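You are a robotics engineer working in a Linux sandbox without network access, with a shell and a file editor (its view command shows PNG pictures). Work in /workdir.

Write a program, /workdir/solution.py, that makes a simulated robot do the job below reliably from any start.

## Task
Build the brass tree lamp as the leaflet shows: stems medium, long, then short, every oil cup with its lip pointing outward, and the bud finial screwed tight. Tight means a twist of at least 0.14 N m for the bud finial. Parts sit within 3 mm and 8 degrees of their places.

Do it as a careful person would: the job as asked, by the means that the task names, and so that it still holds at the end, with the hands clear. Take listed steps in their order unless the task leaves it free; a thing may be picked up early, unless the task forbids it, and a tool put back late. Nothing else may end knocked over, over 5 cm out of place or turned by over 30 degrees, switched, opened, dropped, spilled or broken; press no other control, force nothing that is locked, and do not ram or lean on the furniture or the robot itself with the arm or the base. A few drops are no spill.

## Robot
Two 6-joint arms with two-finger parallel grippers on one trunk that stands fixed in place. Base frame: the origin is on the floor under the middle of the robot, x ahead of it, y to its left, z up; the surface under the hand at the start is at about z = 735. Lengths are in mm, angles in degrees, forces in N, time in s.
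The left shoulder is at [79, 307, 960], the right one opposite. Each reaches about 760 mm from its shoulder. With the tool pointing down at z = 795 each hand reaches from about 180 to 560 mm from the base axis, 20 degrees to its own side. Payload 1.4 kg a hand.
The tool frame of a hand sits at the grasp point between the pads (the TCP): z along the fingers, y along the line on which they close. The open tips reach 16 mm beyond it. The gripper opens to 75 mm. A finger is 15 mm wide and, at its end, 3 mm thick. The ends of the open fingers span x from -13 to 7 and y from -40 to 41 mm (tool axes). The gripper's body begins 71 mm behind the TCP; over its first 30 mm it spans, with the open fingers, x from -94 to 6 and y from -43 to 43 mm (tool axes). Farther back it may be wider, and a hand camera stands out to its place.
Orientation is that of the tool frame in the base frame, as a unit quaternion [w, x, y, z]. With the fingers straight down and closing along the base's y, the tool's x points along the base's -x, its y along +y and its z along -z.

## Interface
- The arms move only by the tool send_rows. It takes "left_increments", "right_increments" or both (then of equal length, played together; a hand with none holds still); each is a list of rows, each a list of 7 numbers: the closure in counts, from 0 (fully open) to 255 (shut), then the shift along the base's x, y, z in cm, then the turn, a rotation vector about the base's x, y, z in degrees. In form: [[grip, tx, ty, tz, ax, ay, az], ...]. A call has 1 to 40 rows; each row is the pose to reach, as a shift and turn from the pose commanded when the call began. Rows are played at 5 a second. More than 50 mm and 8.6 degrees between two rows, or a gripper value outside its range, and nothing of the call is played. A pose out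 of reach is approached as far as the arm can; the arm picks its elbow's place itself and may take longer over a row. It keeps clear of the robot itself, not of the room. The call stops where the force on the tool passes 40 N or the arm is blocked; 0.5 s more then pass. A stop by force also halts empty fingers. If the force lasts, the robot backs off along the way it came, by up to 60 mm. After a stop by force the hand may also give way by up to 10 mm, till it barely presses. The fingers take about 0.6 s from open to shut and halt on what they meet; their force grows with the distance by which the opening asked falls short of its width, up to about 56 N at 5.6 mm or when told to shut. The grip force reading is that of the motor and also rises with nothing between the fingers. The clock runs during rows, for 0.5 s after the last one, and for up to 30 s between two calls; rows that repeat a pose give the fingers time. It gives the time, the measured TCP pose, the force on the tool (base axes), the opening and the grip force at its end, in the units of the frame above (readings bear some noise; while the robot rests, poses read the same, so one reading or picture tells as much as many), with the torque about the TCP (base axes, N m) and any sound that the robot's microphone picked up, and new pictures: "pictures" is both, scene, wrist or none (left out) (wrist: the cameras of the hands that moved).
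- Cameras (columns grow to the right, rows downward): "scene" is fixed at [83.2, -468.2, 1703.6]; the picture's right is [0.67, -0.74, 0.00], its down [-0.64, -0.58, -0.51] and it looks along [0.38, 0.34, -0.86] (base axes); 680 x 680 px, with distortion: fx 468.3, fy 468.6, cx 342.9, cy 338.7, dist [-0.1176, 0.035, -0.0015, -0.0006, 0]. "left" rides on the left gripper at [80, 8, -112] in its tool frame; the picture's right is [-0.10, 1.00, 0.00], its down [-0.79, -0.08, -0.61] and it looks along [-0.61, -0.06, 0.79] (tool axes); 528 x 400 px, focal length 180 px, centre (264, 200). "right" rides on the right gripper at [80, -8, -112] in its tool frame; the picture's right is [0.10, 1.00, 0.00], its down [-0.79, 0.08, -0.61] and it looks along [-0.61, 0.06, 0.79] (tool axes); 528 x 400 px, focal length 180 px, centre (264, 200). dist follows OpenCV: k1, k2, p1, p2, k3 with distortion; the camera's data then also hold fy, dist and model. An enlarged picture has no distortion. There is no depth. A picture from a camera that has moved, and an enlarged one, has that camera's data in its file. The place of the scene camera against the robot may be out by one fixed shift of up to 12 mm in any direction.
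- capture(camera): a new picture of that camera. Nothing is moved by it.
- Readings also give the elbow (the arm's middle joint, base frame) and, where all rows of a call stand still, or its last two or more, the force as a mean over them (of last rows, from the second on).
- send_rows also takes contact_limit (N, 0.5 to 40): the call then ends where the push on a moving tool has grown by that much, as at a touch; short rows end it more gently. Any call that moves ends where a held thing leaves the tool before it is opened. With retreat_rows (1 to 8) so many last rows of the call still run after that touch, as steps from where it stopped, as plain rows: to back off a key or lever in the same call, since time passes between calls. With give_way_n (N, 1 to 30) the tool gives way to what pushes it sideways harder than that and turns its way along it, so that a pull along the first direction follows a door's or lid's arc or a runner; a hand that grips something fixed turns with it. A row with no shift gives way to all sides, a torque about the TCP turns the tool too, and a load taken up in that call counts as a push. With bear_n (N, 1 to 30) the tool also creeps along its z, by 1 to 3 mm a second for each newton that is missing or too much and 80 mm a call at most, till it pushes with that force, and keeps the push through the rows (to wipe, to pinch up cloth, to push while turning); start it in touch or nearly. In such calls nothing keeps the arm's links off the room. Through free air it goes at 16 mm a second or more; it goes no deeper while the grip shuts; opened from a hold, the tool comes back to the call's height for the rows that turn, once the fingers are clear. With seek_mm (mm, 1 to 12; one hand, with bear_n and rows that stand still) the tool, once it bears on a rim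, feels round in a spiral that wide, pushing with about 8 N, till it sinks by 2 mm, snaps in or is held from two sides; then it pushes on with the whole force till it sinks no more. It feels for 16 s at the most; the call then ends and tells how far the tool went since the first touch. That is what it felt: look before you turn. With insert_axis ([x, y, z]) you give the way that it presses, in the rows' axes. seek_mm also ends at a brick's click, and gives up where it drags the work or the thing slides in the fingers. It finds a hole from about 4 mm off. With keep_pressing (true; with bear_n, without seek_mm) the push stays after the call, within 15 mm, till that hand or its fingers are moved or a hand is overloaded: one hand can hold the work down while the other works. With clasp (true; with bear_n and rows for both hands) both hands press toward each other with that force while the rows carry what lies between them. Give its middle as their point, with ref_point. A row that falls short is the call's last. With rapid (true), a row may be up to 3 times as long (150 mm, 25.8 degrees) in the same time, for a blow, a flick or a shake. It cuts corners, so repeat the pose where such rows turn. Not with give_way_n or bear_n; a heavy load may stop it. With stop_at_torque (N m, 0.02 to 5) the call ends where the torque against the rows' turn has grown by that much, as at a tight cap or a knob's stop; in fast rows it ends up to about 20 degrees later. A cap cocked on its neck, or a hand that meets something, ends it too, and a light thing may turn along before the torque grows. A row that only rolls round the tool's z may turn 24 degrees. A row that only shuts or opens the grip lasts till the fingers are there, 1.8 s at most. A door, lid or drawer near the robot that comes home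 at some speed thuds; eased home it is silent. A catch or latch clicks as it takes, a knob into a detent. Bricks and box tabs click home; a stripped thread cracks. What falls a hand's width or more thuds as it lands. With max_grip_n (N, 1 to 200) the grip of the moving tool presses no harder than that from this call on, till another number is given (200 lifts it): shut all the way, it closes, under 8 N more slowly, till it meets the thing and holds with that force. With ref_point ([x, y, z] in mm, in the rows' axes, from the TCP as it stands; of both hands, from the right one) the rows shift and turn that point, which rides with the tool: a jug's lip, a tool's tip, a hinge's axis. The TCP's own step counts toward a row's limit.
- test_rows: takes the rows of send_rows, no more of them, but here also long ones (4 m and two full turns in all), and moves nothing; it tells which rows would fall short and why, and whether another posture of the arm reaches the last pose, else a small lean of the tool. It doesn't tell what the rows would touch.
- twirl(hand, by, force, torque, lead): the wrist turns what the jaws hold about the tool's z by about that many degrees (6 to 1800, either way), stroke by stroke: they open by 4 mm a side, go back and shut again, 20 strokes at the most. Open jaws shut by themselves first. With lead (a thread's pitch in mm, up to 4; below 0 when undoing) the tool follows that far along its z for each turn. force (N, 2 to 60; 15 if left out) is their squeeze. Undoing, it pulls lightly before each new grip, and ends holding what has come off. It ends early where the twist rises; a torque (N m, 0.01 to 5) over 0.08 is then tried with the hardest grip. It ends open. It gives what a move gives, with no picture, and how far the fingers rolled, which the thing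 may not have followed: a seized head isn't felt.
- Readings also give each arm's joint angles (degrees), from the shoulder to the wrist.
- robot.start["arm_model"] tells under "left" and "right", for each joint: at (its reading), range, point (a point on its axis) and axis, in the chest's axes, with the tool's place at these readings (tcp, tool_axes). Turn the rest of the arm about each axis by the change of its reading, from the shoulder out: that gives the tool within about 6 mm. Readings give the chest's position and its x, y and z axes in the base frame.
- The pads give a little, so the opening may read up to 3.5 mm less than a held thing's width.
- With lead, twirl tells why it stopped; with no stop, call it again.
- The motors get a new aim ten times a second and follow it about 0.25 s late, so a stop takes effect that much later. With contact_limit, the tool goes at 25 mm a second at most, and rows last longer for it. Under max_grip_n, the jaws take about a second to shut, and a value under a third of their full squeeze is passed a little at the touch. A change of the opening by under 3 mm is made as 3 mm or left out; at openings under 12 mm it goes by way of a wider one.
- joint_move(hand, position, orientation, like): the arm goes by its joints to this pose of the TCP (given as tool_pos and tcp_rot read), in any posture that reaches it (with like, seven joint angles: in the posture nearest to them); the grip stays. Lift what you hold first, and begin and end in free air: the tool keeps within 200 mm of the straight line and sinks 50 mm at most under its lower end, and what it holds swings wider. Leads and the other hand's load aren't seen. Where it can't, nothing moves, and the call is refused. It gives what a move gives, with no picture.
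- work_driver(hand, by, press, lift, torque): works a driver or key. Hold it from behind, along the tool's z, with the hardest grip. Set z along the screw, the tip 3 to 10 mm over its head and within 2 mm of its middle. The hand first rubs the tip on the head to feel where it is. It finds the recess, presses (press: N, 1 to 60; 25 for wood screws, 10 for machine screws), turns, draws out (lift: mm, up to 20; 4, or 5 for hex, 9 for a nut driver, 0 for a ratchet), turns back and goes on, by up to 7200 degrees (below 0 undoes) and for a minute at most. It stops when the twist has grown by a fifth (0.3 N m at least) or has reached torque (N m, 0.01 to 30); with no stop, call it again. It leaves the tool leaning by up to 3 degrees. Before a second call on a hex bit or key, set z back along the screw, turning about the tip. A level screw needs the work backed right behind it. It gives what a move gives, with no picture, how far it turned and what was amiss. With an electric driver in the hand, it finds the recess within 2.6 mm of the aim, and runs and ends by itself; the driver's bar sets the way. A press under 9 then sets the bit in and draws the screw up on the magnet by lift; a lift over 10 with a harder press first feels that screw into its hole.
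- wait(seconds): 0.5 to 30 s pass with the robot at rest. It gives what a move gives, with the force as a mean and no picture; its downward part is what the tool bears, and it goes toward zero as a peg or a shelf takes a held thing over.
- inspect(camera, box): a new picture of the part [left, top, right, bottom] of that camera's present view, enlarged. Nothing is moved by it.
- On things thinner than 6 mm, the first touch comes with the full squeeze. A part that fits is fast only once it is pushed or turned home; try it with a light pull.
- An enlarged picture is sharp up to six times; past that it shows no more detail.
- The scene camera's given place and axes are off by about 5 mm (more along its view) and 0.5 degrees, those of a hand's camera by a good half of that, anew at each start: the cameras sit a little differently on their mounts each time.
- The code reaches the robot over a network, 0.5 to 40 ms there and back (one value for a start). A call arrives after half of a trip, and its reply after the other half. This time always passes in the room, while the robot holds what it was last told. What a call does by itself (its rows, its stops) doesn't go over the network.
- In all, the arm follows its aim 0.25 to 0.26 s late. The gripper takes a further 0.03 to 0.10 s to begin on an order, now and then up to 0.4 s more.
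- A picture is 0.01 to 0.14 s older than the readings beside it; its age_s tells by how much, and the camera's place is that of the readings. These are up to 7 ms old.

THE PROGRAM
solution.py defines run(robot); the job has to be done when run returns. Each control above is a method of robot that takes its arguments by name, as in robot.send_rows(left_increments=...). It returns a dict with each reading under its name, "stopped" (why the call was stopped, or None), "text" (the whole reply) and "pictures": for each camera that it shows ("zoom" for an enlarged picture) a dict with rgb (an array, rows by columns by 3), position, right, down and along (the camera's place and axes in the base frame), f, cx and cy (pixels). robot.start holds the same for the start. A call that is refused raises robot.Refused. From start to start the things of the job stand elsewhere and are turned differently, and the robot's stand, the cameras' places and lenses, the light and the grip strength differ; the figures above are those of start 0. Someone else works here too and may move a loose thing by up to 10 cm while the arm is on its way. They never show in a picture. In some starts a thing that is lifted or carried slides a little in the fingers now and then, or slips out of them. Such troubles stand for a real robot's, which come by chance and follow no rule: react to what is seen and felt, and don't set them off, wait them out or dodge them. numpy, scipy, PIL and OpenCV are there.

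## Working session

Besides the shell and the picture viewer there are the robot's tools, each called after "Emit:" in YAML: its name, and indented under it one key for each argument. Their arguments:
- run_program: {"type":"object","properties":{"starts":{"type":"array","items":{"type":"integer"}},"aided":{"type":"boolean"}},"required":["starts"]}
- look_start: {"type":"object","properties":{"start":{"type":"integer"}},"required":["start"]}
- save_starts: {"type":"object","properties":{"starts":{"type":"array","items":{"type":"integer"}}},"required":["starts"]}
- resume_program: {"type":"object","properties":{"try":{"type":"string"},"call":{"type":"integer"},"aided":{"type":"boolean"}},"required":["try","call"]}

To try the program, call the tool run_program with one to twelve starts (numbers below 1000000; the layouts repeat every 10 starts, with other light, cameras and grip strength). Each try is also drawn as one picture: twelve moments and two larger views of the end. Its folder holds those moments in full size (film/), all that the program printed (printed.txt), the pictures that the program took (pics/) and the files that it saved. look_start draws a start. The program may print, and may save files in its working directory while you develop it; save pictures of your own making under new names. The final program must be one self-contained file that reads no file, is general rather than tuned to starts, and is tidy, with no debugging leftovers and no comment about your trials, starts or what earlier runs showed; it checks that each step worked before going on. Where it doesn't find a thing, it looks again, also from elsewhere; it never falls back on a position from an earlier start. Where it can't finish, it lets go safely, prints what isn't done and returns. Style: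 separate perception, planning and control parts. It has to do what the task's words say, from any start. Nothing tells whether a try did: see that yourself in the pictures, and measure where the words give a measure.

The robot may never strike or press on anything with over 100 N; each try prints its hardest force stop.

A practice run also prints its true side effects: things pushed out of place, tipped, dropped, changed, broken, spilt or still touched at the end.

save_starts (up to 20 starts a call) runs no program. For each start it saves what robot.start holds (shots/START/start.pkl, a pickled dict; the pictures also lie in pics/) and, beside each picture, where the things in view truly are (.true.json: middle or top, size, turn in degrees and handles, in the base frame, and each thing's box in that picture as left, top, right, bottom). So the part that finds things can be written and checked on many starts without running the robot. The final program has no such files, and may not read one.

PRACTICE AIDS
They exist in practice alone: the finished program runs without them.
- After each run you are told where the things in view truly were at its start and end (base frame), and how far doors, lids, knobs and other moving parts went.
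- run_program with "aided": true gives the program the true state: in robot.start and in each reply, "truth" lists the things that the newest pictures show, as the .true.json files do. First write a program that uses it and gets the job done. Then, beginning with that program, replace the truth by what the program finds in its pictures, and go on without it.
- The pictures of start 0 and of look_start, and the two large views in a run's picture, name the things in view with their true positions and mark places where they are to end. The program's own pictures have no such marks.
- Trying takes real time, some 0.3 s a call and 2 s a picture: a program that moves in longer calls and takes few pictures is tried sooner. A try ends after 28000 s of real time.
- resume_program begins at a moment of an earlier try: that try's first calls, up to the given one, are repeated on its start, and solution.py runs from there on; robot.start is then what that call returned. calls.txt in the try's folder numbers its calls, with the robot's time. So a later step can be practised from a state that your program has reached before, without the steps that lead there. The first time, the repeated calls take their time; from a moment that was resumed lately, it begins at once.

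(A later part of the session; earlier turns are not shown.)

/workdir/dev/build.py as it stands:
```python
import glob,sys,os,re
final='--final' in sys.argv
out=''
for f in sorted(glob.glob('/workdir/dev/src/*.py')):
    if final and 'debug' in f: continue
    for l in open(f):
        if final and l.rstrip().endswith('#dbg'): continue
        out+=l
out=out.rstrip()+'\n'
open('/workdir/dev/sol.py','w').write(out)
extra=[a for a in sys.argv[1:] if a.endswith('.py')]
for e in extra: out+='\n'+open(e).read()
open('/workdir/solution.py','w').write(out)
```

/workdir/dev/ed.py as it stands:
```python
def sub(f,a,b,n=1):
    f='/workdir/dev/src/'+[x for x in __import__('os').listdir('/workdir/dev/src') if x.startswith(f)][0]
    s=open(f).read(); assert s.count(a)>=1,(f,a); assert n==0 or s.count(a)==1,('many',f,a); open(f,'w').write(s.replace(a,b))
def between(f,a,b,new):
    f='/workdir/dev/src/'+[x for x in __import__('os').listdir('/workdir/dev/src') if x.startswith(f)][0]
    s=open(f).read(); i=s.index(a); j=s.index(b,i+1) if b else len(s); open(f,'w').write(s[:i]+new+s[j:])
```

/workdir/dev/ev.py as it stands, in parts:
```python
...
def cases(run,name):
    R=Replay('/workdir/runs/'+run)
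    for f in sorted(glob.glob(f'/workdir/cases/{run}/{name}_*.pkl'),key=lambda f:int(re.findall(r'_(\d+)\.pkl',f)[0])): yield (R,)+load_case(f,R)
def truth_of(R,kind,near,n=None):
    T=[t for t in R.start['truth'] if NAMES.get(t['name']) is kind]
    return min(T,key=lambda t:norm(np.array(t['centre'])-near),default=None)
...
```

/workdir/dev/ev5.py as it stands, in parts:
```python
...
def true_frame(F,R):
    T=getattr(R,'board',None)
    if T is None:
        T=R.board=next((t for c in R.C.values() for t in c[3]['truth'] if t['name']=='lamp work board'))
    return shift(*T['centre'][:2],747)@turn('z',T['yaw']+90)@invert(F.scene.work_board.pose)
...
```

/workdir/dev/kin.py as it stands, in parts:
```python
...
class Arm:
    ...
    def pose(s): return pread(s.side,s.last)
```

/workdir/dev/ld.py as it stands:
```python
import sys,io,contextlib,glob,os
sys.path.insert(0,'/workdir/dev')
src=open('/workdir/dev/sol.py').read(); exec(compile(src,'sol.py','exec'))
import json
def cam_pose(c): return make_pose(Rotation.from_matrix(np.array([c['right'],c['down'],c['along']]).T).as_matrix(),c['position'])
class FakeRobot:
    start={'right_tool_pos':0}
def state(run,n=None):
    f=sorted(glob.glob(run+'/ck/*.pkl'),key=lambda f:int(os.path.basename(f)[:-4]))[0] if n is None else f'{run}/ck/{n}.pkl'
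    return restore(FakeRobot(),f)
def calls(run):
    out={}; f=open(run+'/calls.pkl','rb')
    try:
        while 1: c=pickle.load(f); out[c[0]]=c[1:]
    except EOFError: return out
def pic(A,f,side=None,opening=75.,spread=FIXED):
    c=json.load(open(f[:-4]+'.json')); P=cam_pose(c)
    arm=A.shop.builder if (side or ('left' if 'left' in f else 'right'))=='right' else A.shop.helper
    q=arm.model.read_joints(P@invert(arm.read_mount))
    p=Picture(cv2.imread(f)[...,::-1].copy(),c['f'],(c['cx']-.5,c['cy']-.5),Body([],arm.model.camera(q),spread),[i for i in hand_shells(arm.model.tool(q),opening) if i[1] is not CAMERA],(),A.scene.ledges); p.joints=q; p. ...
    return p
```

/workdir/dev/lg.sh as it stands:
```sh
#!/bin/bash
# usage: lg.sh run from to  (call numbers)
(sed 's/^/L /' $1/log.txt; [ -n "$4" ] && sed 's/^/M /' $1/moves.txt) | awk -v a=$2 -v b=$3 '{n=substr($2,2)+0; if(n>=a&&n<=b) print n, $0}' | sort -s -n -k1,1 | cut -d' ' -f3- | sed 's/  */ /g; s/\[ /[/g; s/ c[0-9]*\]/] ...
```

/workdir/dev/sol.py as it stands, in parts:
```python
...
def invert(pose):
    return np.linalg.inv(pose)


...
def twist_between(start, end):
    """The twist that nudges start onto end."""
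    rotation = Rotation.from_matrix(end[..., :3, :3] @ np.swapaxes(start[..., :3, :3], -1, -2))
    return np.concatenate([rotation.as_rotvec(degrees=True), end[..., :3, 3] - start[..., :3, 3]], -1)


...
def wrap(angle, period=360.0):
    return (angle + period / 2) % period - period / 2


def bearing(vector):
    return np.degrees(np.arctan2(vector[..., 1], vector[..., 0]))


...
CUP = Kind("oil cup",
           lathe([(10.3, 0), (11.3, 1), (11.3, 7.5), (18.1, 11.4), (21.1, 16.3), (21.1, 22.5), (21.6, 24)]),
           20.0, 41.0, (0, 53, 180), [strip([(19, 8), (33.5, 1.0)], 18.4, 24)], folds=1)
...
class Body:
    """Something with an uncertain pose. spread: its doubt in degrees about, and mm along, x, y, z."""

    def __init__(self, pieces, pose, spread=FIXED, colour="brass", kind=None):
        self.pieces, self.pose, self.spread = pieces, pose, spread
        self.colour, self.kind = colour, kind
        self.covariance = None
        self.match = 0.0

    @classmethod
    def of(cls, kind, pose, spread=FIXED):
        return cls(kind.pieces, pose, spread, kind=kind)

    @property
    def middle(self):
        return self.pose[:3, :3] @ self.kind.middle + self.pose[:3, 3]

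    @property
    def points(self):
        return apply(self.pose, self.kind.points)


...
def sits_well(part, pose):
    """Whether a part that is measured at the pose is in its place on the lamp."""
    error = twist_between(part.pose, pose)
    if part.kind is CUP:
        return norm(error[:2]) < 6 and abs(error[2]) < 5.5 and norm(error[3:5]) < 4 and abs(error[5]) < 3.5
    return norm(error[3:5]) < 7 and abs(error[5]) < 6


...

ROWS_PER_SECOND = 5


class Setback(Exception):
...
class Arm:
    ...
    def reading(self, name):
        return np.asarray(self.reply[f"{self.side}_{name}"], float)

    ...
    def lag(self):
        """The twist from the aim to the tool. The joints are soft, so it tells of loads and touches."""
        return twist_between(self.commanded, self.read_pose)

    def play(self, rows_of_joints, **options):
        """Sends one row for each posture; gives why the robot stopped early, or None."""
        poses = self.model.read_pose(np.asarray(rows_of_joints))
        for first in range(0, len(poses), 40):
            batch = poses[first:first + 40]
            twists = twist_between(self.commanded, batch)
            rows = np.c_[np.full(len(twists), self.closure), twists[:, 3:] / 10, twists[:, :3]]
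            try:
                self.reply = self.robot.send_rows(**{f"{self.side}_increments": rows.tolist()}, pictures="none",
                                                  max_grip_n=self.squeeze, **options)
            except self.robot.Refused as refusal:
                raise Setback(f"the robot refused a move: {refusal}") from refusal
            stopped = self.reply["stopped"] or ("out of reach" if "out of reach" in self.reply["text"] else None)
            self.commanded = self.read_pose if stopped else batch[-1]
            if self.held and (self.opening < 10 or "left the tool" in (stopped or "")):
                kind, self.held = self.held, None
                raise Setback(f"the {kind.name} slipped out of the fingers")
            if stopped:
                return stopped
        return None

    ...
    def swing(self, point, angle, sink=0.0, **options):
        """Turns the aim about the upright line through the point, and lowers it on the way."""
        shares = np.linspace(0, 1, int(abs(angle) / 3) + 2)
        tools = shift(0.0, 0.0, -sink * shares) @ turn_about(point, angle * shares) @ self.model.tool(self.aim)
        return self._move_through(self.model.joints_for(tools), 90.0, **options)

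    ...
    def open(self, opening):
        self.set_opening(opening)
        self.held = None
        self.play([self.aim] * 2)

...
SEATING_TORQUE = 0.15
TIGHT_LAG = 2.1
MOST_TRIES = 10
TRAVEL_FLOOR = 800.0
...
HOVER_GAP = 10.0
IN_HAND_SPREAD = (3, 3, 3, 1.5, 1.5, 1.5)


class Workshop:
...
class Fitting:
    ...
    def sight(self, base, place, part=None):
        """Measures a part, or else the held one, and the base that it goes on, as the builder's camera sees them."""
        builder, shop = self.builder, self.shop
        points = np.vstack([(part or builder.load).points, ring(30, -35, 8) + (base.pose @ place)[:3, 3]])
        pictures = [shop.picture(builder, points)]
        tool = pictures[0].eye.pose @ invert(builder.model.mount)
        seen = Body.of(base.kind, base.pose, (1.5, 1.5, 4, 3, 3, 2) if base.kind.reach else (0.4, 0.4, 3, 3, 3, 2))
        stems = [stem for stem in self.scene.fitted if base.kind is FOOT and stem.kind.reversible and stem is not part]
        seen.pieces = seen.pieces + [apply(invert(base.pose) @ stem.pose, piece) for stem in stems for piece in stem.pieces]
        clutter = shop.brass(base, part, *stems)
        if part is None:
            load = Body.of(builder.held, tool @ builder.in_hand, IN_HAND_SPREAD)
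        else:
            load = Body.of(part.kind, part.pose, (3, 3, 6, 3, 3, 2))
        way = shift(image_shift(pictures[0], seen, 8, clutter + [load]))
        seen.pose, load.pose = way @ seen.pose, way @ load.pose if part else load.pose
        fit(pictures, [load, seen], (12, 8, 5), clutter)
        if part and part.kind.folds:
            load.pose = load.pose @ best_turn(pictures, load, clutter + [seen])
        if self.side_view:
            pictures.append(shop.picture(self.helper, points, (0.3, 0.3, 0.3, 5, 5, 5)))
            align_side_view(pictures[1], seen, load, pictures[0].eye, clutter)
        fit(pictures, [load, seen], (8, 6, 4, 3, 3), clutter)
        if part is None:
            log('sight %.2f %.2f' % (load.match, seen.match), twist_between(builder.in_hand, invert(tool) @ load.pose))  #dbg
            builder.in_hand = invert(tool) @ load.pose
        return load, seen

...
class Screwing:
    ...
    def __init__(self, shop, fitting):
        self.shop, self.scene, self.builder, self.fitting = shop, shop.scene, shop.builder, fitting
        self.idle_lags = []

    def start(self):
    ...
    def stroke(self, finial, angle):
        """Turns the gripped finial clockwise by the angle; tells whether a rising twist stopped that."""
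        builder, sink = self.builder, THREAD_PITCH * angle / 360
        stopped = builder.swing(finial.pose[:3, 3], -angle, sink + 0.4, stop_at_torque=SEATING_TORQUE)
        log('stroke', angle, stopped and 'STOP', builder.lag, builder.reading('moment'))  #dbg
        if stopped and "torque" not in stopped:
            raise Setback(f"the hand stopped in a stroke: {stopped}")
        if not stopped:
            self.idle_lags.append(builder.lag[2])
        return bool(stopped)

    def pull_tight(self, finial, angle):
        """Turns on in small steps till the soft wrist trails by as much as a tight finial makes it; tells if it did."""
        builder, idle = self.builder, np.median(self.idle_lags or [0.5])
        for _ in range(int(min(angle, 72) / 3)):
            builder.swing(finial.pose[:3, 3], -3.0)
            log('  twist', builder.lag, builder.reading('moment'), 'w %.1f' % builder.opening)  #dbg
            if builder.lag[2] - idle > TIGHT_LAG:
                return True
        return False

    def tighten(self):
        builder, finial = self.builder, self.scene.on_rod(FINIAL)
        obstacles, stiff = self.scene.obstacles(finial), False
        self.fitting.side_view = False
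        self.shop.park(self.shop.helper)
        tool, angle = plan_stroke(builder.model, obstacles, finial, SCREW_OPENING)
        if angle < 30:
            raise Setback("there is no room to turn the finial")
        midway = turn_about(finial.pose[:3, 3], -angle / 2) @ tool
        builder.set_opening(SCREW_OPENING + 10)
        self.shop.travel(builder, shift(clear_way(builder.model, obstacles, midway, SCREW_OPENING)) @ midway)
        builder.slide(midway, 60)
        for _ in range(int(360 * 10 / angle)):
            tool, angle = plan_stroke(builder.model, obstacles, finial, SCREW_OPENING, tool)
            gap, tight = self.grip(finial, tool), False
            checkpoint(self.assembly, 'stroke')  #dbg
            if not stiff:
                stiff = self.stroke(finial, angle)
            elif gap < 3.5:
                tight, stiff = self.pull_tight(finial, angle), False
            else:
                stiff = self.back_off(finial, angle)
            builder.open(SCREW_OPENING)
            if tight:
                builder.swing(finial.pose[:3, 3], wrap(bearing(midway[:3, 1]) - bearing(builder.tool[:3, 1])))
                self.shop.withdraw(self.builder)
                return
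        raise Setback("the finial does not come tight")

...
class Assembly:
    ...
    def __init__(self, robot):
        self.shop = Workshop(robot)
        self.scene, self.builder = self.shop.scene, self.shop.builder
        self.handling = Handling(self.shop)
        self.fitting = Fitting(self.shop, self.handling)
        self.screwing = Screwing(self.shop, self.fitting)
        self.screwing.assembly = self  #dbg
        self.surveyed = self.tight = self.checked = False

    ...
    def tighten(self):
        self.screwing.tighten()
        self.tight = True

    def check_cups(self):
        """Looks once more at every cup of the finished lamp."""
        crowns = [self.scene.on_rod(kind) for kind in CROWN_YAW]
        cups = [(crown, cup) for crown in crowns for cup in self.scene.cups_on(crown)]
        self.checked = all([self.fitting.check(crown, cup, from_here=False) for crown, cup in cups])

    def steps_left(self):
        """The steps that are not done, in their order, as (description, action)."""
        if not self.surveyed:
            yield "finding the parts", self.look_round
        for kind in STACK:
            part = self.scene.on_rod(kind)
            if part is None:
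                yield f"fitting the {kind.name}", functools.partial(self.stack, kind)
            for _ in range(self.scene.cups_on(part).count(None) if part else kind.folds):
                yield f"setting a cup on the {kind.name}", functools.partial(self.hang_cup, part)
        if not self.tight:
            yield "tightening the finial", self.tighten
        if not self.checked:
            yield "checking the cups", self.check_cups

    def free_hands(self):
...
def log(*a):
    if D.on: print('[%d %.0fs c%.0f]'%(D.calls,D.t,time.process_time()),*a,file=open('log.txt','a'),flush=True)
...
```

View /workdir/view/a.png

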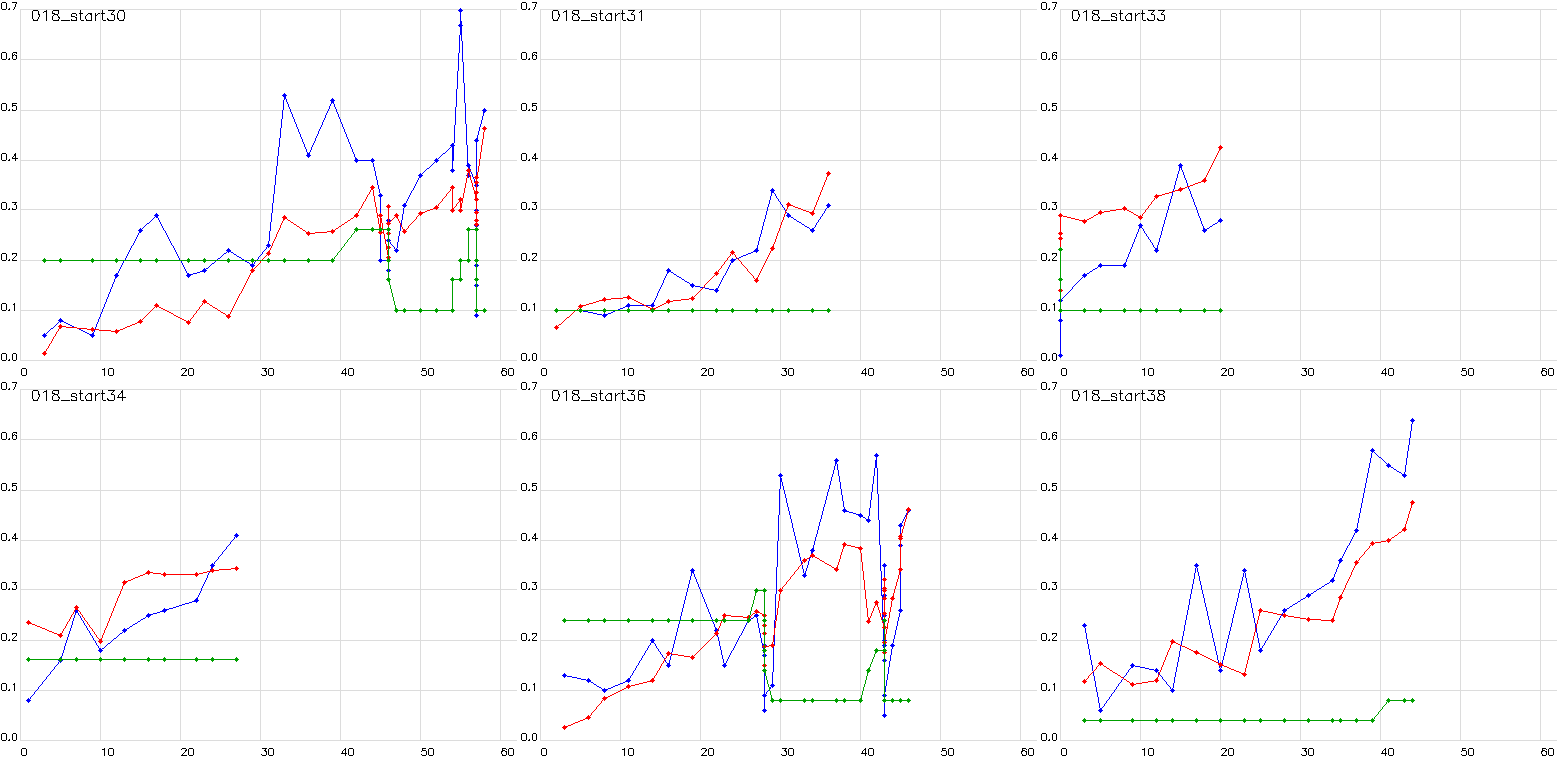

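```bash
cd /workdir/dev; cat > e1.py <<'EOF'
from ed import *
sub('f_','''TIGHT_LAG = 2.1
''','''AIMED_TWIST, LEAST_TWIST = 0.30, 0.22
''')
sub('f_','''IN_HAND_SPREAD = (3, 3, 3, 1.5, 1.5, 1.5)
''','''IN_HAND_SPREAD = (3, 3, 3, 1.5, 1.5, 1.5)
CUP_OVER_LAMP_SPREAD = (2, 2, 0.3, 1.5, 1.5, 1.5)
''')
sub('g_','''tool @ builder.in_hand, IN_HAND_SPREAD)
        else:''','''tool @ builder.in_hand, CUP_OVER_LAMP_SPREAD if builder.held is CUP else IN_HAND_SPREAD)
        else:''')
sub('e_','''ROWS_PER_SECOND = 5
''','''ROWS_PER_SECOND = 5
WRIST_STIFFNESS = 0.14  # N m for each degree by which the hand trails its aim
''')
sub('e_','''    def play(self, rows_of_joints''','''    @property
    def twist(self):
        """The torque against a clockwise turn: the mean of what the motors and the soft wrist tell, as each is rough."""
        return (self.reading("moment")[2] + WRIST_STIFFNESS * self.lag[2]) / 2

    def play(self, rows_of_joints''')
sub('g_','''        self.idle_lags = []
''','''        self.aimed_twist = AIMED_TWIST
''')
sub('g_','''        if not stopped:
            self.idle_lags.append(builder.lag[2])
''','')
between('g_','    def pull_tight(','    def tighten(self):\n        builder, finial','''    def pull_tight(self, finial, angle):
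        """Turns on in small steps till the twist is well over what is asked; tells whether it came to that."""
        twists = []
        for _ in range(int(min(angle, 60) / 3)):
            self.builder.swing(finial.pose[:3, 3], -3.0)
            twists.append(self.builder.twist)
            log('  twist', self.builder.lag, self.builder.reading('moment'), 'w %.1f' % self.builder.opening, '%.2f' % twists[-1])  #dbg
            if len(twists) > 5 and np.mean(twists[-3:]) > self.aimed_twist:
                return True
        self.aimed_twist = max(self.aimed_twist - 0.04, LEAST_TWIST)
        return False

''')
between('g_','    def check_cups(self):','    def steps_left(self):','')
sub('g_','''        if not self.checked:
            yield "checking the cups", self.check_cups
''','')
sub('g_','self.surveyed = self.tight = self.checked = False','self.surveyed = self.tight = False')
EOF
python3 e1.py; python3 build.py; grep -n "def pull_tight" -A16 sol.py; grep -n "def sits_well" -A14 sol.py; cat ed.py; sed -n '/^class Scene/,/^def /p' src/d_planning.py
```

```text
2242:    def pull_tight(self, finial, angle):
2243-        """Turns on in small steps till the twist is well over what is asked; tells whether it came to that."""
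2244-        twists = []
2245-        for _ in range(int(min(angle, 60) / 3)):
2246-            self.builder.swing(finial.pose[:3, 3], -3.0)
2247-            twists.append(self.builder.twist)
2248-            log('  twist', self.builder.lag, self.builder.reading('moment'), 'w %.1f' % self.builder.opening, '%.2f' % twists[-1])  #dbg
2249-            if len(twists) > 5 and np.mean(twists[-3:]) > self.aimed_twist:
2250-                return True
2251-        self.aimed_twist = max(self.aimed_twist - 0.04, LEAST_TWIST)
2252-        return False
2253-
2254-    def tighten(self):
2255-        builder, finial = self.builder, self.scene.on_rod(FINIAL)
2256-        obstacles, stiff = self.scene.obstacles(finial), False
2257-        self.fitting.side_view = False
2258-        self.shop.park(self.shop.helper)
1078:def sits_well(part, pose):
1079-    """Whether a part that is measured at the pose is in its place on the lamp."""
1080-    error = twist_between(part.pose, pose)
1081-    if part.kind is CUP:
1082-        return norm(error[:2]) < 6 and abs(error[2]) < 5.5 and norm(error[3:5]) < 4 and abs(error[5]) < 3.5
1083-    return norm(error[3:5]) < 7 and abs(error[5]) < 6
1084-
1085-
1086-class Grasps:
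1087-    """All the grasps of one kind of part, as a table of tool poses in the part's frame.
1088-
1089-    Rows go round the part's axis. Columns pitch the hand against that axis; the last two take the part by its ends.
1090-    """
1091-
1092-    def __init__(self, kind):
def sub(f,a,b,n=1):
    f='/workdir/dev/src/'+[x for x in __import__('os').listdir('/workdir/dev/src') if x.startswith(f)][0]
    s=open(f).read(); assert s.count(a)>=1,(f,a); assert n==0 or s.count(a)==1,('many',f,a); open(f,'w').write(s.replace(a,b))
def between(f,a,b,new):
    f='/workdir/dev/src/'+[x for x in __import__('os').listdir('/workdir/dev/src') if x.startswith(f)][0]
    s=open(f).read(); i=s.index(a); j=s.index(b,i+1) if b else len(s); open(f,'w').write(s[:i]+new+s[j:])
class Scene:
    """What is known of the work place."""

    def __init__(self):
        self.work_board = self.parts_board = self.foot = None
        self.loose, self.fitted = [], []
        self.strays, self.failed_grasps = [], []

    @property
    def boards(self):
        return [board for board in (self.work_board, self.parts_board) if board is not None]

    @property
    def lamp(self):
        return [self.foot] + self.fitted if self.foot else []

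    @property
    def pegs(self):
        return apply(self.work_board.pose, np.c_[PEGS, np.zeros(len(PEGS))])

    @property
    def zone(self):
        """Where loose parts can be."""
        return Convex(apply(self.work_board.pose, box((-260, 235), (-380, 765), (-60, 100))))

    @property
    def leaflet(self):
        return Body([np.vstack([box([x], (-235, 235), [z]) for x, z in ((122, -12), (122, 40), (235, 290))])],
                    self.parts_board.pose)

    @property
    def ledges(self):
        """The boards as solids that hide what lies on the table behind them."""
        return [Convex(apply(board.pose, np.vstack([board.pieces[0] - depth * UP for depth in (1.5, 20)])))
                for board in self.boards]

    def edge_distance(self, point):
        """How far the point lies outside the nearest board; negative over one."""
        return min((np.abs(apply(invert(board.pose), point[None])[0]) - board.pieces[0].max(0))[:2].max()
                   for board in self.boards)

    def support(self, point):
        return BOARD_Z if self.edge_distance(point) < 0 else TABLE_Z

    def settled(self, part):
        """A copy of the part that rests exactly on the table or a board, if it is that near to one."""
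        gap = part.points[:, 2].min() - self.support(part.middle)
        return Body.of(part.kind, shift(0, 0, -gap * (abs(gap) < 6)) @ part.pose)

    def furniture(self, floor):
        """Solids for the table (filled up to the floor height), the robot's stand and all round the boards."""
        pieces = [box((-500, 1500), (-1500, 1500), (0, floor)), box((-500, 165), (-700, 700), (0, 900))]
        pieces += [box((-100, 140), (y - 55, y + 55), (0, 1010)) for y in (-300, 300)]
        pieces += [apply(board.pose, np.vstack([board.pieces[0], board.pieces[0] - 50 * UP])) for board in self.boards]
        if self.foot is None:
            pieces.append(box((370, 1500), (-1500, 1500), (0, 1000)))
        else:
            behind = box((232, 900), (-1000, 1500), (-100, 300))
            leaflet = np.vstack([box((116, 300), (330, 770), [-15]), box((215, 300), (330, 770), [290])])
            beside = box((-260, 300), (750, 1200), (-100, 100))
            pieces += [apply(self.work_board.pose, piece) for piece in (behind, leaflet, beside)]
        return [Convex(piece) for piece in pieces]

    def obstacles(self, without=None, floor=TABLE_Z, others=()):
        clusters = [CUP.clusters[:0], *others, *map(clustered, self.strays)]
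        clusters += [apply(body.pose, body.kind.clusters) for body in self.lamp + self.loose if body is not without]
        if self.work_board is not None:
            clusters += [clustered(np.vstack([ring(3.5, z, 4) for z in (4, 8, 12)])) + peg for peg in self.pegs]
        return Obstacles(self.furniture(floor), np.concatenate(clusters))

    def finished(self):
        """The scene as it would be with the whole lamp built, and the loose parts still where they are."""
        scene = copy.copy(self)
        scene.fitted = [Body.of(kind, self.seat(kind)) for kind in STACK]
        scene.fitted += [Body.of(CUP, socket) for crown in scene.fitted for socket in sockets_of(crown)]
        return scene

    def on_rod(self, kind):
        return next((body for body in self.fitted if body.kind is kind), None)

    def near_rod(self, point):
        return self.foot is not None and norm((point - self.foot.pose[:3, 3])[:2]) < 30

    def round_rod(self, part):
        """Whether the rod goes through a part that is held."""
        return self.near_rod(part.middle) and part.pose[2, 3] < self.foot.pose[2, 3] + ROD_HEIGHT

    def cups_on(self, crown):
        """The cup in each of the crown's sockets, or None."""
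        return [next((cup for cup in self.fitted if cup.kind is CUP and norm(cup.pose[:3, 3] - socket[:3, 3]) < 20), None)
                for socket in sockets_of(crown)]

    def move_lamp(self, way):
        for body in self.lamp:
            body.pose = shift(way) @ body.pose

    def move_crown(self, crown, rotation):
        """Gives the crown another attitude; its cups go with it."""
        change = make_pose(rotation, crown.pose[:3, 3]) @ invert(crown.pose)
        for body in filter(None, [*self.cups_on(crown), crown]):
            body.pose = change @ body.pose

    def seat(self, kind):
        """Where a part of the stack belongs on the rod."""
        height = COLLAR_HEIGHT + sum(below.height for below in STACK[:STACK.index(kind)])
        return self.foot.pose @ shift(0, 0, height) @ turn("z", CROWN_YAW.get(kind, 0.0))


def sockets_of(crown):
```

```bash
cd /workdir/dev; cat ev.py; cat replay.py
```

```text
"""ev.py [kindfilter] [run...]: errors of sight() against truth"""
from ld import *
from replay import Replay
import re
def load_case(f,R):
    class U(pickle.Unpickler):
        def persistent_load(s,i): return KINDS[i[1:]] if i[0]=='K' else R if i=='R' else globals()[i[1:]]
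    n=int(re.findall(r'_(\d+)\.pkl',f)[0]); R.seek(n); obj,a,k=U(open(f,'rb')).load()
    for arm in obj.shop.arms: arm.reply=R.start
    return n,obj,a,k
def cases(run,name):
    R=Replay('/workdir/runs/'+run)
    for f in sorted(glob.glob(f'/workdir/cases/{run}/{name}_*.pkl'),key=lambda f:int(re.findall(r'_(\d+)\.pkl',f)[0])): yield (R,)+load_case(f,R)
def truth_of(R,kind,near,n=None):
    T=[t for t in R.start['truth'] if NAMES.get(t['name']) is kind]
    return min(T,key=lambda t:norm(np.array(t['centre'])-near),default=None)
CENTRE={CUP:[5.7,0,13]}
if __name__=='__main__':
    flt=sys.argv[1]; E=[]; exec(os.environ.get('X',''),sys.modules['ld'].__dict__)
    for run in sys.argv[2:]:
        prev=None; last=-99
        for R,n,F,a,k in cases(run,'sight'):
            b=F.builder
            if len(a)>2 or flt not in b.held.name: continue
            if n-last<=6 and prev is not None: b.in_hand=prev
            load,seen=F.sight(*a,**k); prev=b.in_hand; first=n-last>6; last=n
            W=turn('z',-bearing(F.scene.foot.pose[:3,0]))[:3,:3]; sightline=W@(load.middle-b.model.camera(b.joints)[:3,3]); S=turn('z',-bearing(sightline))[:3,:3]
            foot=truth_of(R,FOOT,0) or truth_of(R,MEDIUM,0); axis=np.r_[foot['centre'][:2],0]
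            mine=W@(apply(load.pose,np.array([CENTRE.get(b.held,b.held.middle)]))[0]-seen.pose[:3,3])
            z0=747 if a[0].kind is FOOT else F.scene.seat(a[0].kind)[2,3]
            t=truth_of(R,b.held,axis+[0,0,z0]+mine); true=np.array(t['centre'])-axis-[0,0,z0]
            if b.held is UPPER_CROWN: continue
            e=S@(mine-true); E.append(np.r_[e,load.match*100,tilt_of(load.pose)-t['tilt']]); (first or os.environ.get('ALL')) and print(run[-2:],n,b.held.name[:6],'*' if first else ' ','side' if F.side_view else '    ','%.2f %.2f'%(load.match,seen.match),'err(depth,across,z)',e.round(1),'tilt %.1f/%d'%(tilt_of(load.pose),t['tilt']))
    E=np.array(E); print('mean',E.mean(0),'sd',E.std(0),'max',np.abs(E).max(0))
"""Replays a recorded run with its own code and dumps the state at each sight/sees/look_in_hand. usage: replay.py run"""
import sys,os,glob,pickle,json,cv2,numpy as np
class End(BaseException): pass
class Replay:
    class Refused(Exception): pass
    def __init__(s,run,n=0):
        s.run=run; s.C={}; f=open(run+'/calls.pkl','rb')
        try:
            while 1: c=pickle.load(f); s.C[c[0]]=c
        except EOFError: pass
        s.names=[l.split()[3] for l in open(run+'/calls.txt')]
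        P=sorted((p for p in glob.glob(run+'/pics/*.png') if not os.path.basename(p).startswith('000')),key=lambda p:int(os.path.basename(p).split('_')[0]))
        s.P=dict(zip([i+1 for i,nm in enumerate(s.names) if nm in('inspect','capture')],P)); s.seek(n)
    def seek(s,n):
        s.n=n; k=max([k for k in s.C if k<=n],default=None); s.start=s.C[k][3] if k else None
    def nxt(s,name):
        s.n+=1
        if s.n>len(s.names) or s.names[s.n-1]!=name: raise End(s.n,name)
    def send_rows(s,**kw): s.nxt('send_rows'); return s.C[s.n][3]
    def shot(s): c=json.load(open(s.P[s.n][:-4]+'.json')); c['rgb']=cv2.imread(s.P[s.n])[...,::-1].copy(); return c
    def capture(s,camera): s.nxt('capture'); return {'text':'','pictures':{camera:s.shot()}}
    def inspect(s,camera,box): s.nxt('inspect'); return {'text':'','pictures':{'zoom':s.shot()}}
if __name__=='__main__':
    RUN=os.path.abspath(sys.argv[1]); out="/workdir/cases/"+os.path.basename(RUN); os.makedirs(out,exist_ok=True); os.chdir(out)
    exec(compile(open(RUN+"/solution.py").read(),'s.py','exec'))
    R=Replay(RUN); cks=sorted(int(os.path.basename(f)[:-4]) for f in glob.glob(RUN+'/ck/*.pkl'))
    def hook(cls,name):
        old=getattr(cls,name)
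        def new(self,*a,**k):
            with open(f'{out}/{name}_{R.n}.pkl','wb') as f: Pk(f).dump((self,a,k))
            return old(self,*a,**k)
        setattr(cls,name,new)
    hook(Fitting,'sight'); hook(Handling,'sees'); hook(Handling,'look_in_hand')
    spy=Spy.__new__(Spy); spy.Refused=R.Refused
    for nm in('send_rows','capture','inspect'): setattr(spy,nm,getattr(R,nm))
    def checkpoint(A,tag):
        if tag!='stroke' and R.n>first: raise End(R.n,'ck')
    for first in cks[1:]:
        R.seek(first); spy.start=R.start; A=restore(spy,f'{RUN}/ck/{first}.pkl')
        try: A.build()
        except End as e: print(first,e.args,end=' ',flush=True)
```

```bash
cd /workdir/dev; cat > ev7.py <<'EOF'
"""ev7.py kind runs: CHECK sightings against truth"""
from ev5 import *
flt=sys.argv[1]; exec(os.environ.get('X',''),sys.modules['ld'].__dict__); E=[]
for run in sys.argv[2:]:
    run='018_start'+run if len(run)<4 else run
    end=min([int(l[1:].split()[0]) for l in open(f'/workdir/runs/{run}/log.txt') if 'CKPT checking' in l]+[9999])
    for R,n,F,a,k in cases(run,'sight'):
        if len(a)<3 or flt not in a[2].kind.name or (n>end)!=bool(os.environ.get('END')): continue
        base,place,part=a; seen,under=F.sight(*a,**k); W=true_frame(F,R)
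        pose=base.pose@invert(under.pose)@seen.pose if under.match>.5 else seen.pose
        e=twist_between(part.pose,pose); t=truth_of(R,part.kind,(W@part.pose)[:3,3])
        tl=wrap(t['yaw']-bearing((W@under.pose@place)[:3,0])) if t else np.nan
        E.append(np.r_[e,tl,seen.match*100])
        if os.environ.get('ALL') or not sits_well(part,pose) or seen.match<.55: print(run[-2:],n,'side' if F.side_view else '    ','%.2f %.2f'%(seen.match,under.match),e.round(1),'true lip %.0f tilt %s z %s'%(tl,t['tilt'],t['centre'][2]),'yaw %.0f'%bearing(part.pose[:3,0]))
E=np.array(E); print(len(E),'mean',E.mean(0),'\nsd',E.std(0))
EOF
time python3 ev7.py cup 30 31 33 34 36 38
```

```text
30 440 side 0.86 0.97 [-0.   0.2 11.5  0.8 -0.1  0.9] true lip 7 tilt 0 z 848.0 yaw -134
30 446      0.00 0.83 [-0.  -0.   8.3  0.6 -0.4  0.2] true lip 7 tilt 0 z 848.0 yaw -134
30 448      0.78 0.88 [-0.6 -1.5  7.1  0.8  0.4  2.7] true lip 6 tilt 0 z 848.0 yaw -134
31 386 side 0.74 0.96 [ 0.2 -0.8 11.8  1.4 -0.2  0.3] true lip 7 tilt 0 z 848.0 yaw -135
31 588 side 0.62 0.92 [-0.4 -0.  11.6  1.5 -0.8  0.8] true lip 1 tilt 0 z 932.0 yaw 121
33 625      0.46 0.90 [  0.6   0.1 -20.2  -0.8  -0.4   0.4] true lip -10 tilt 0 z 932.0 yaw -117
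33 627      0.86 0.91 [  1.3   1.  -11.2  -1.2  -1.5   1.7] true lip -10 tilt 0 z 932.0 yaw -117
33 629      0.74 0.92 [-2.8 -2.1 -9.8 -1.   0.2  2.9] true lip -11 tilt 0 z 932.0 yaw -117
33 777      0.67 0.91 [ 0.5 -2.9 -7.2  1.9 -0.6  0.3] true lip -9 tilt 0 z 932.0 yaw -117
33 779      0.81 0.84 [ 2.2  2.6 -6.2  4.7 -3.9  0.2] true lip -6 tilt 0 z 932.0 yaw -117
33 781      0.77 0.91 [-2.4 -1.7 -8.6  1.1 -0.7  1.5] true lip -10 tilt 0 z 932.0 yaw -117
33 937      0.18 0.94 [  8.6   1.6 159.8  -2.3  -1.1  -1.3] true lip -21 tilt 0 z 848.0 yaw -117
33 939      0.09 0.85 [ 4.   0.3 62.8 -2.8  0.9 -0.5] true lip -21 tilt 0 z 848.0 yaw -117
33 941      0.03 0.91 [  -3.5    0.7 -150.1   -5.8   -1.3    2.7] true lip -21 tilt 0 z 848.0 yaw -117
33 1005 side 0.82 0.91 [-0.2 -0.5 -6.2 -1.2 -0.6  1.1] true lip -6 tilt 0 z 932.0 yaw -119
34 539 side 0.74 0.89 [-1.  -0.  -6.9  0.6  0.3  0.6] true lip -2 tilt 0 z 932.0 yaw 1
34 543      0.84 0.90 [ 0.7 -0.2 -1.2 -1.3  0.1  3.5] true lip -2 tilt 0 z 932.0 yaw 1
38 631 side 0.56 0.95 [ 0.2 -0.1 21.1  0.9  0.6  1.1] true lip 2 tilt 0 z 932.0 yaw 124
59 mean [ 0.44 -0.27  0.75  0.3  -0.28  0.85 -2.05 71.54] 
sd [ 1.59  0.97 30.3   1.45  0.89  0.85  6.11 18.82]
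real	0m15.146s
user	0m14.794s
sys	0m0.466s
```

```bash
cd /workdir/dev; python3 ev6.py cup 30 31 33 34 36 38 | tail -14; python3 ev5.py cup 30 31 33 34 36 38 | tail -20; cd ..; dev/lg.sh runs/018_start36 705 735 | cut -c1-200
```

```text
33 324 pick +0 l -1 l -6 s -5 s -4 | [ 0.7  1.1  1.8 -4.5 56.1 -0.2 -0.2]
33 592 pick +0 l -0 l -0 s -0 s +0 s -1 s +0 s -0 s +0 | [ 0.5 -1.1  2.3 -0.  52.7  0.6  0.1]
33 750 pick +2 l +0 l +0 s +14 s +11 l +1 | [-0.1 -2.6 15.7 10.7 41.6  0.1  0.5]
33 879 pick +1 l +1 l +1 s +12 s +9 s +8 s +8 s +9 s +9 s +10 s +11 s +11 l +2 | [-3.3 -3.1 13.3  9.8 49.8  7.7  0.9]
33 981 pick +0 l -2 l -2 s -2 s -1 s -2 s -2 | [ 0.6 -0.9  2.5 -2.6 53.   0.3  1.1]
36 338 pick -1 l +1 l +1 s +1 s +1 | [-4.9  1.1  4.6  0.8 47.4  0.2 -0.2]
36 389 pick -0 l +1 l -0 s -1 s -1 s -1 | [ 2.3  0.   1.6 -1.  64.1 -1.3 -0.1]
38 241 pick -1 l -1 l -0 s -1 s -0 s -1 | [-0.4 -1.2  2.4  0.3 52.4 -1.5 -1.1]
38 347 pick -1 l +0 l +1 s +1 s +0 s +1 s +1 s +1 | [ 1.8  1.   1.2  0.8 52.6  1.1  0.1]
38 667 pick +0 l +0 l -0 s +1 s +0 s -0 s +0 | [ 1.2 -1.2  0.9  0.3 53.9 -1.  -0.1]
45 depth across z yaw match tilt baseyaw
mean [ 0.38 -0.15  2.33  0.85 62.76 -0.06 -0.03] 
sd [1.25 0.94 2.78 2.42 7.71 1.77 0.43] 
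max [ 4.89  3.05 15.74 10.69 75.3   7.73  1.06]
30 264 l 5 0.00 [59.7 37.6 -0.2] yaw 79 tilt 0/0
30 650 l 5 0.60 [-4.9  2.9  5. ] yaw 0 tilt 57/55
30 991 r 15 0.00 [ 24.2  63.7 -87.7] yaw -19 tilt 0/0
30 1376 r 15 0.08 [119.8 -15.5 -98.9] yaw 168 tilt 0/0
30 1416 r 15 0.33 [ 25.4  -7.2 -86. ] yaw 31 tilt 51/0
33 214 r 5 0.00 [-25.4  74.2   0.2] yaw 1 tilt 0/0
33 931 r 12 0.53 [-5.1 -1.7  4.7] yaw 0 tilt 0/42
33 956 r 15 0.50 [-6.2 -1.1  4. ] yaw 0 tilt 0/42
33 958 r 5 0.35 [-6.2 -1.7  2.3] yaw 0 tilt 0/42
33 1010 r 15 0.00 [2.3 1.9 0. ] yaw -2 tilt 0/0
36 378 l 12 0.92 [2.2 0.7 2.9] yaw -3 tilt 0/0
38 379 l 5 0.00 [ 3.  58.2 -0.1] yaw -4 tilt 0/0
38 1009 r 15 0.00 [ 89.3 -79.1 -80.6] yaw -97 tilt 52/0
38 1261 r 15 0.29 [ 52.6  -1.4 -84.1] yaw 17 tilt 44/0
table r 84 mean [ 0.98  0.26  2.75 -0.04 90.66] sd [ 2.42  1.75  1.06  0.76 10.65]
board r 48 mean [ 1.09  0.01  3.12  0.12 91.26] sd [2.08 1.59 1.09 0.89 2.28]
table l 18 mean [-0.23  0.78  4.01 -0.33 91.13] sd [1.58 3.6  0.47 0.71 2.77]
board l 92 mean [-0.46  0.74  2.61 -0.38 91.07] sd [3.16 3.68 1.29 0.8  3.32]
[705 897s] in hand bud finial 0.82 [0.01 -0.13 0.67 0. 0.24 -0.13] width 26.7
[709 903s] sight 0.90 0.83 [-0.79 0.15 0.48 -1.09 0.29 1.68]
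[709 903s] line up [0.25 0.03 -0. -2.17 2.57 -6.43] base [0.61 0.37 0.21 -1.26 5.35 0.3]
[712 904s] sight 0.89 0.88 [-0.51 -0.01 -0.51 0.2 -0.24 -0.23]
[712 904s] line up [0.74 -0.14 -0. -0.78 0.04 0.25] base [0.59 0.03 0.13 -0.32 5.32 0.19]
[714 907s] inserted 14.3 of 15.4
[714 907s] entered F [0.4 -0.3 1.2] M [0.09 0.14 0.02] lag [-0.11 1.79 -0.08 -1.18 -0.93 -5.3]
[717 912s] first stroke -63.0 57.0
[717 912s] SETBACK a pose is out of reach 
[717 912s] ==== CKPT fitting the bud finial
[720 917s] fit find_foot [0.79]
[721 917s] fit find_foot [0.8]
[723 919s] CHECK bud finial 0.75 0.89 [0.8 1.37 1.19 0.42 0.16 0.63] base [-0.24 -0.09 0.08 0.5 -0.61 -0.55]
[723 919s] ==== CKPT tightening the finial
[729 928s] grip 0.73 0.83 [0.39 -1.44 -0.65] gap 8.6 z 974.0 w 26.5
[729 928s] ==== CKPT stroke
[730 933s] stroke 150.0 None [0.59 0.67 0.9 -0.66 1.73 0.39] [-0.28 0.09 0.09]
[735 942s] grip 0.84 0.88 [0.11 -0. -0.45] gap 7.5 z 973.6 w 26.2
[735 942s] ==== CKPT stroke
```

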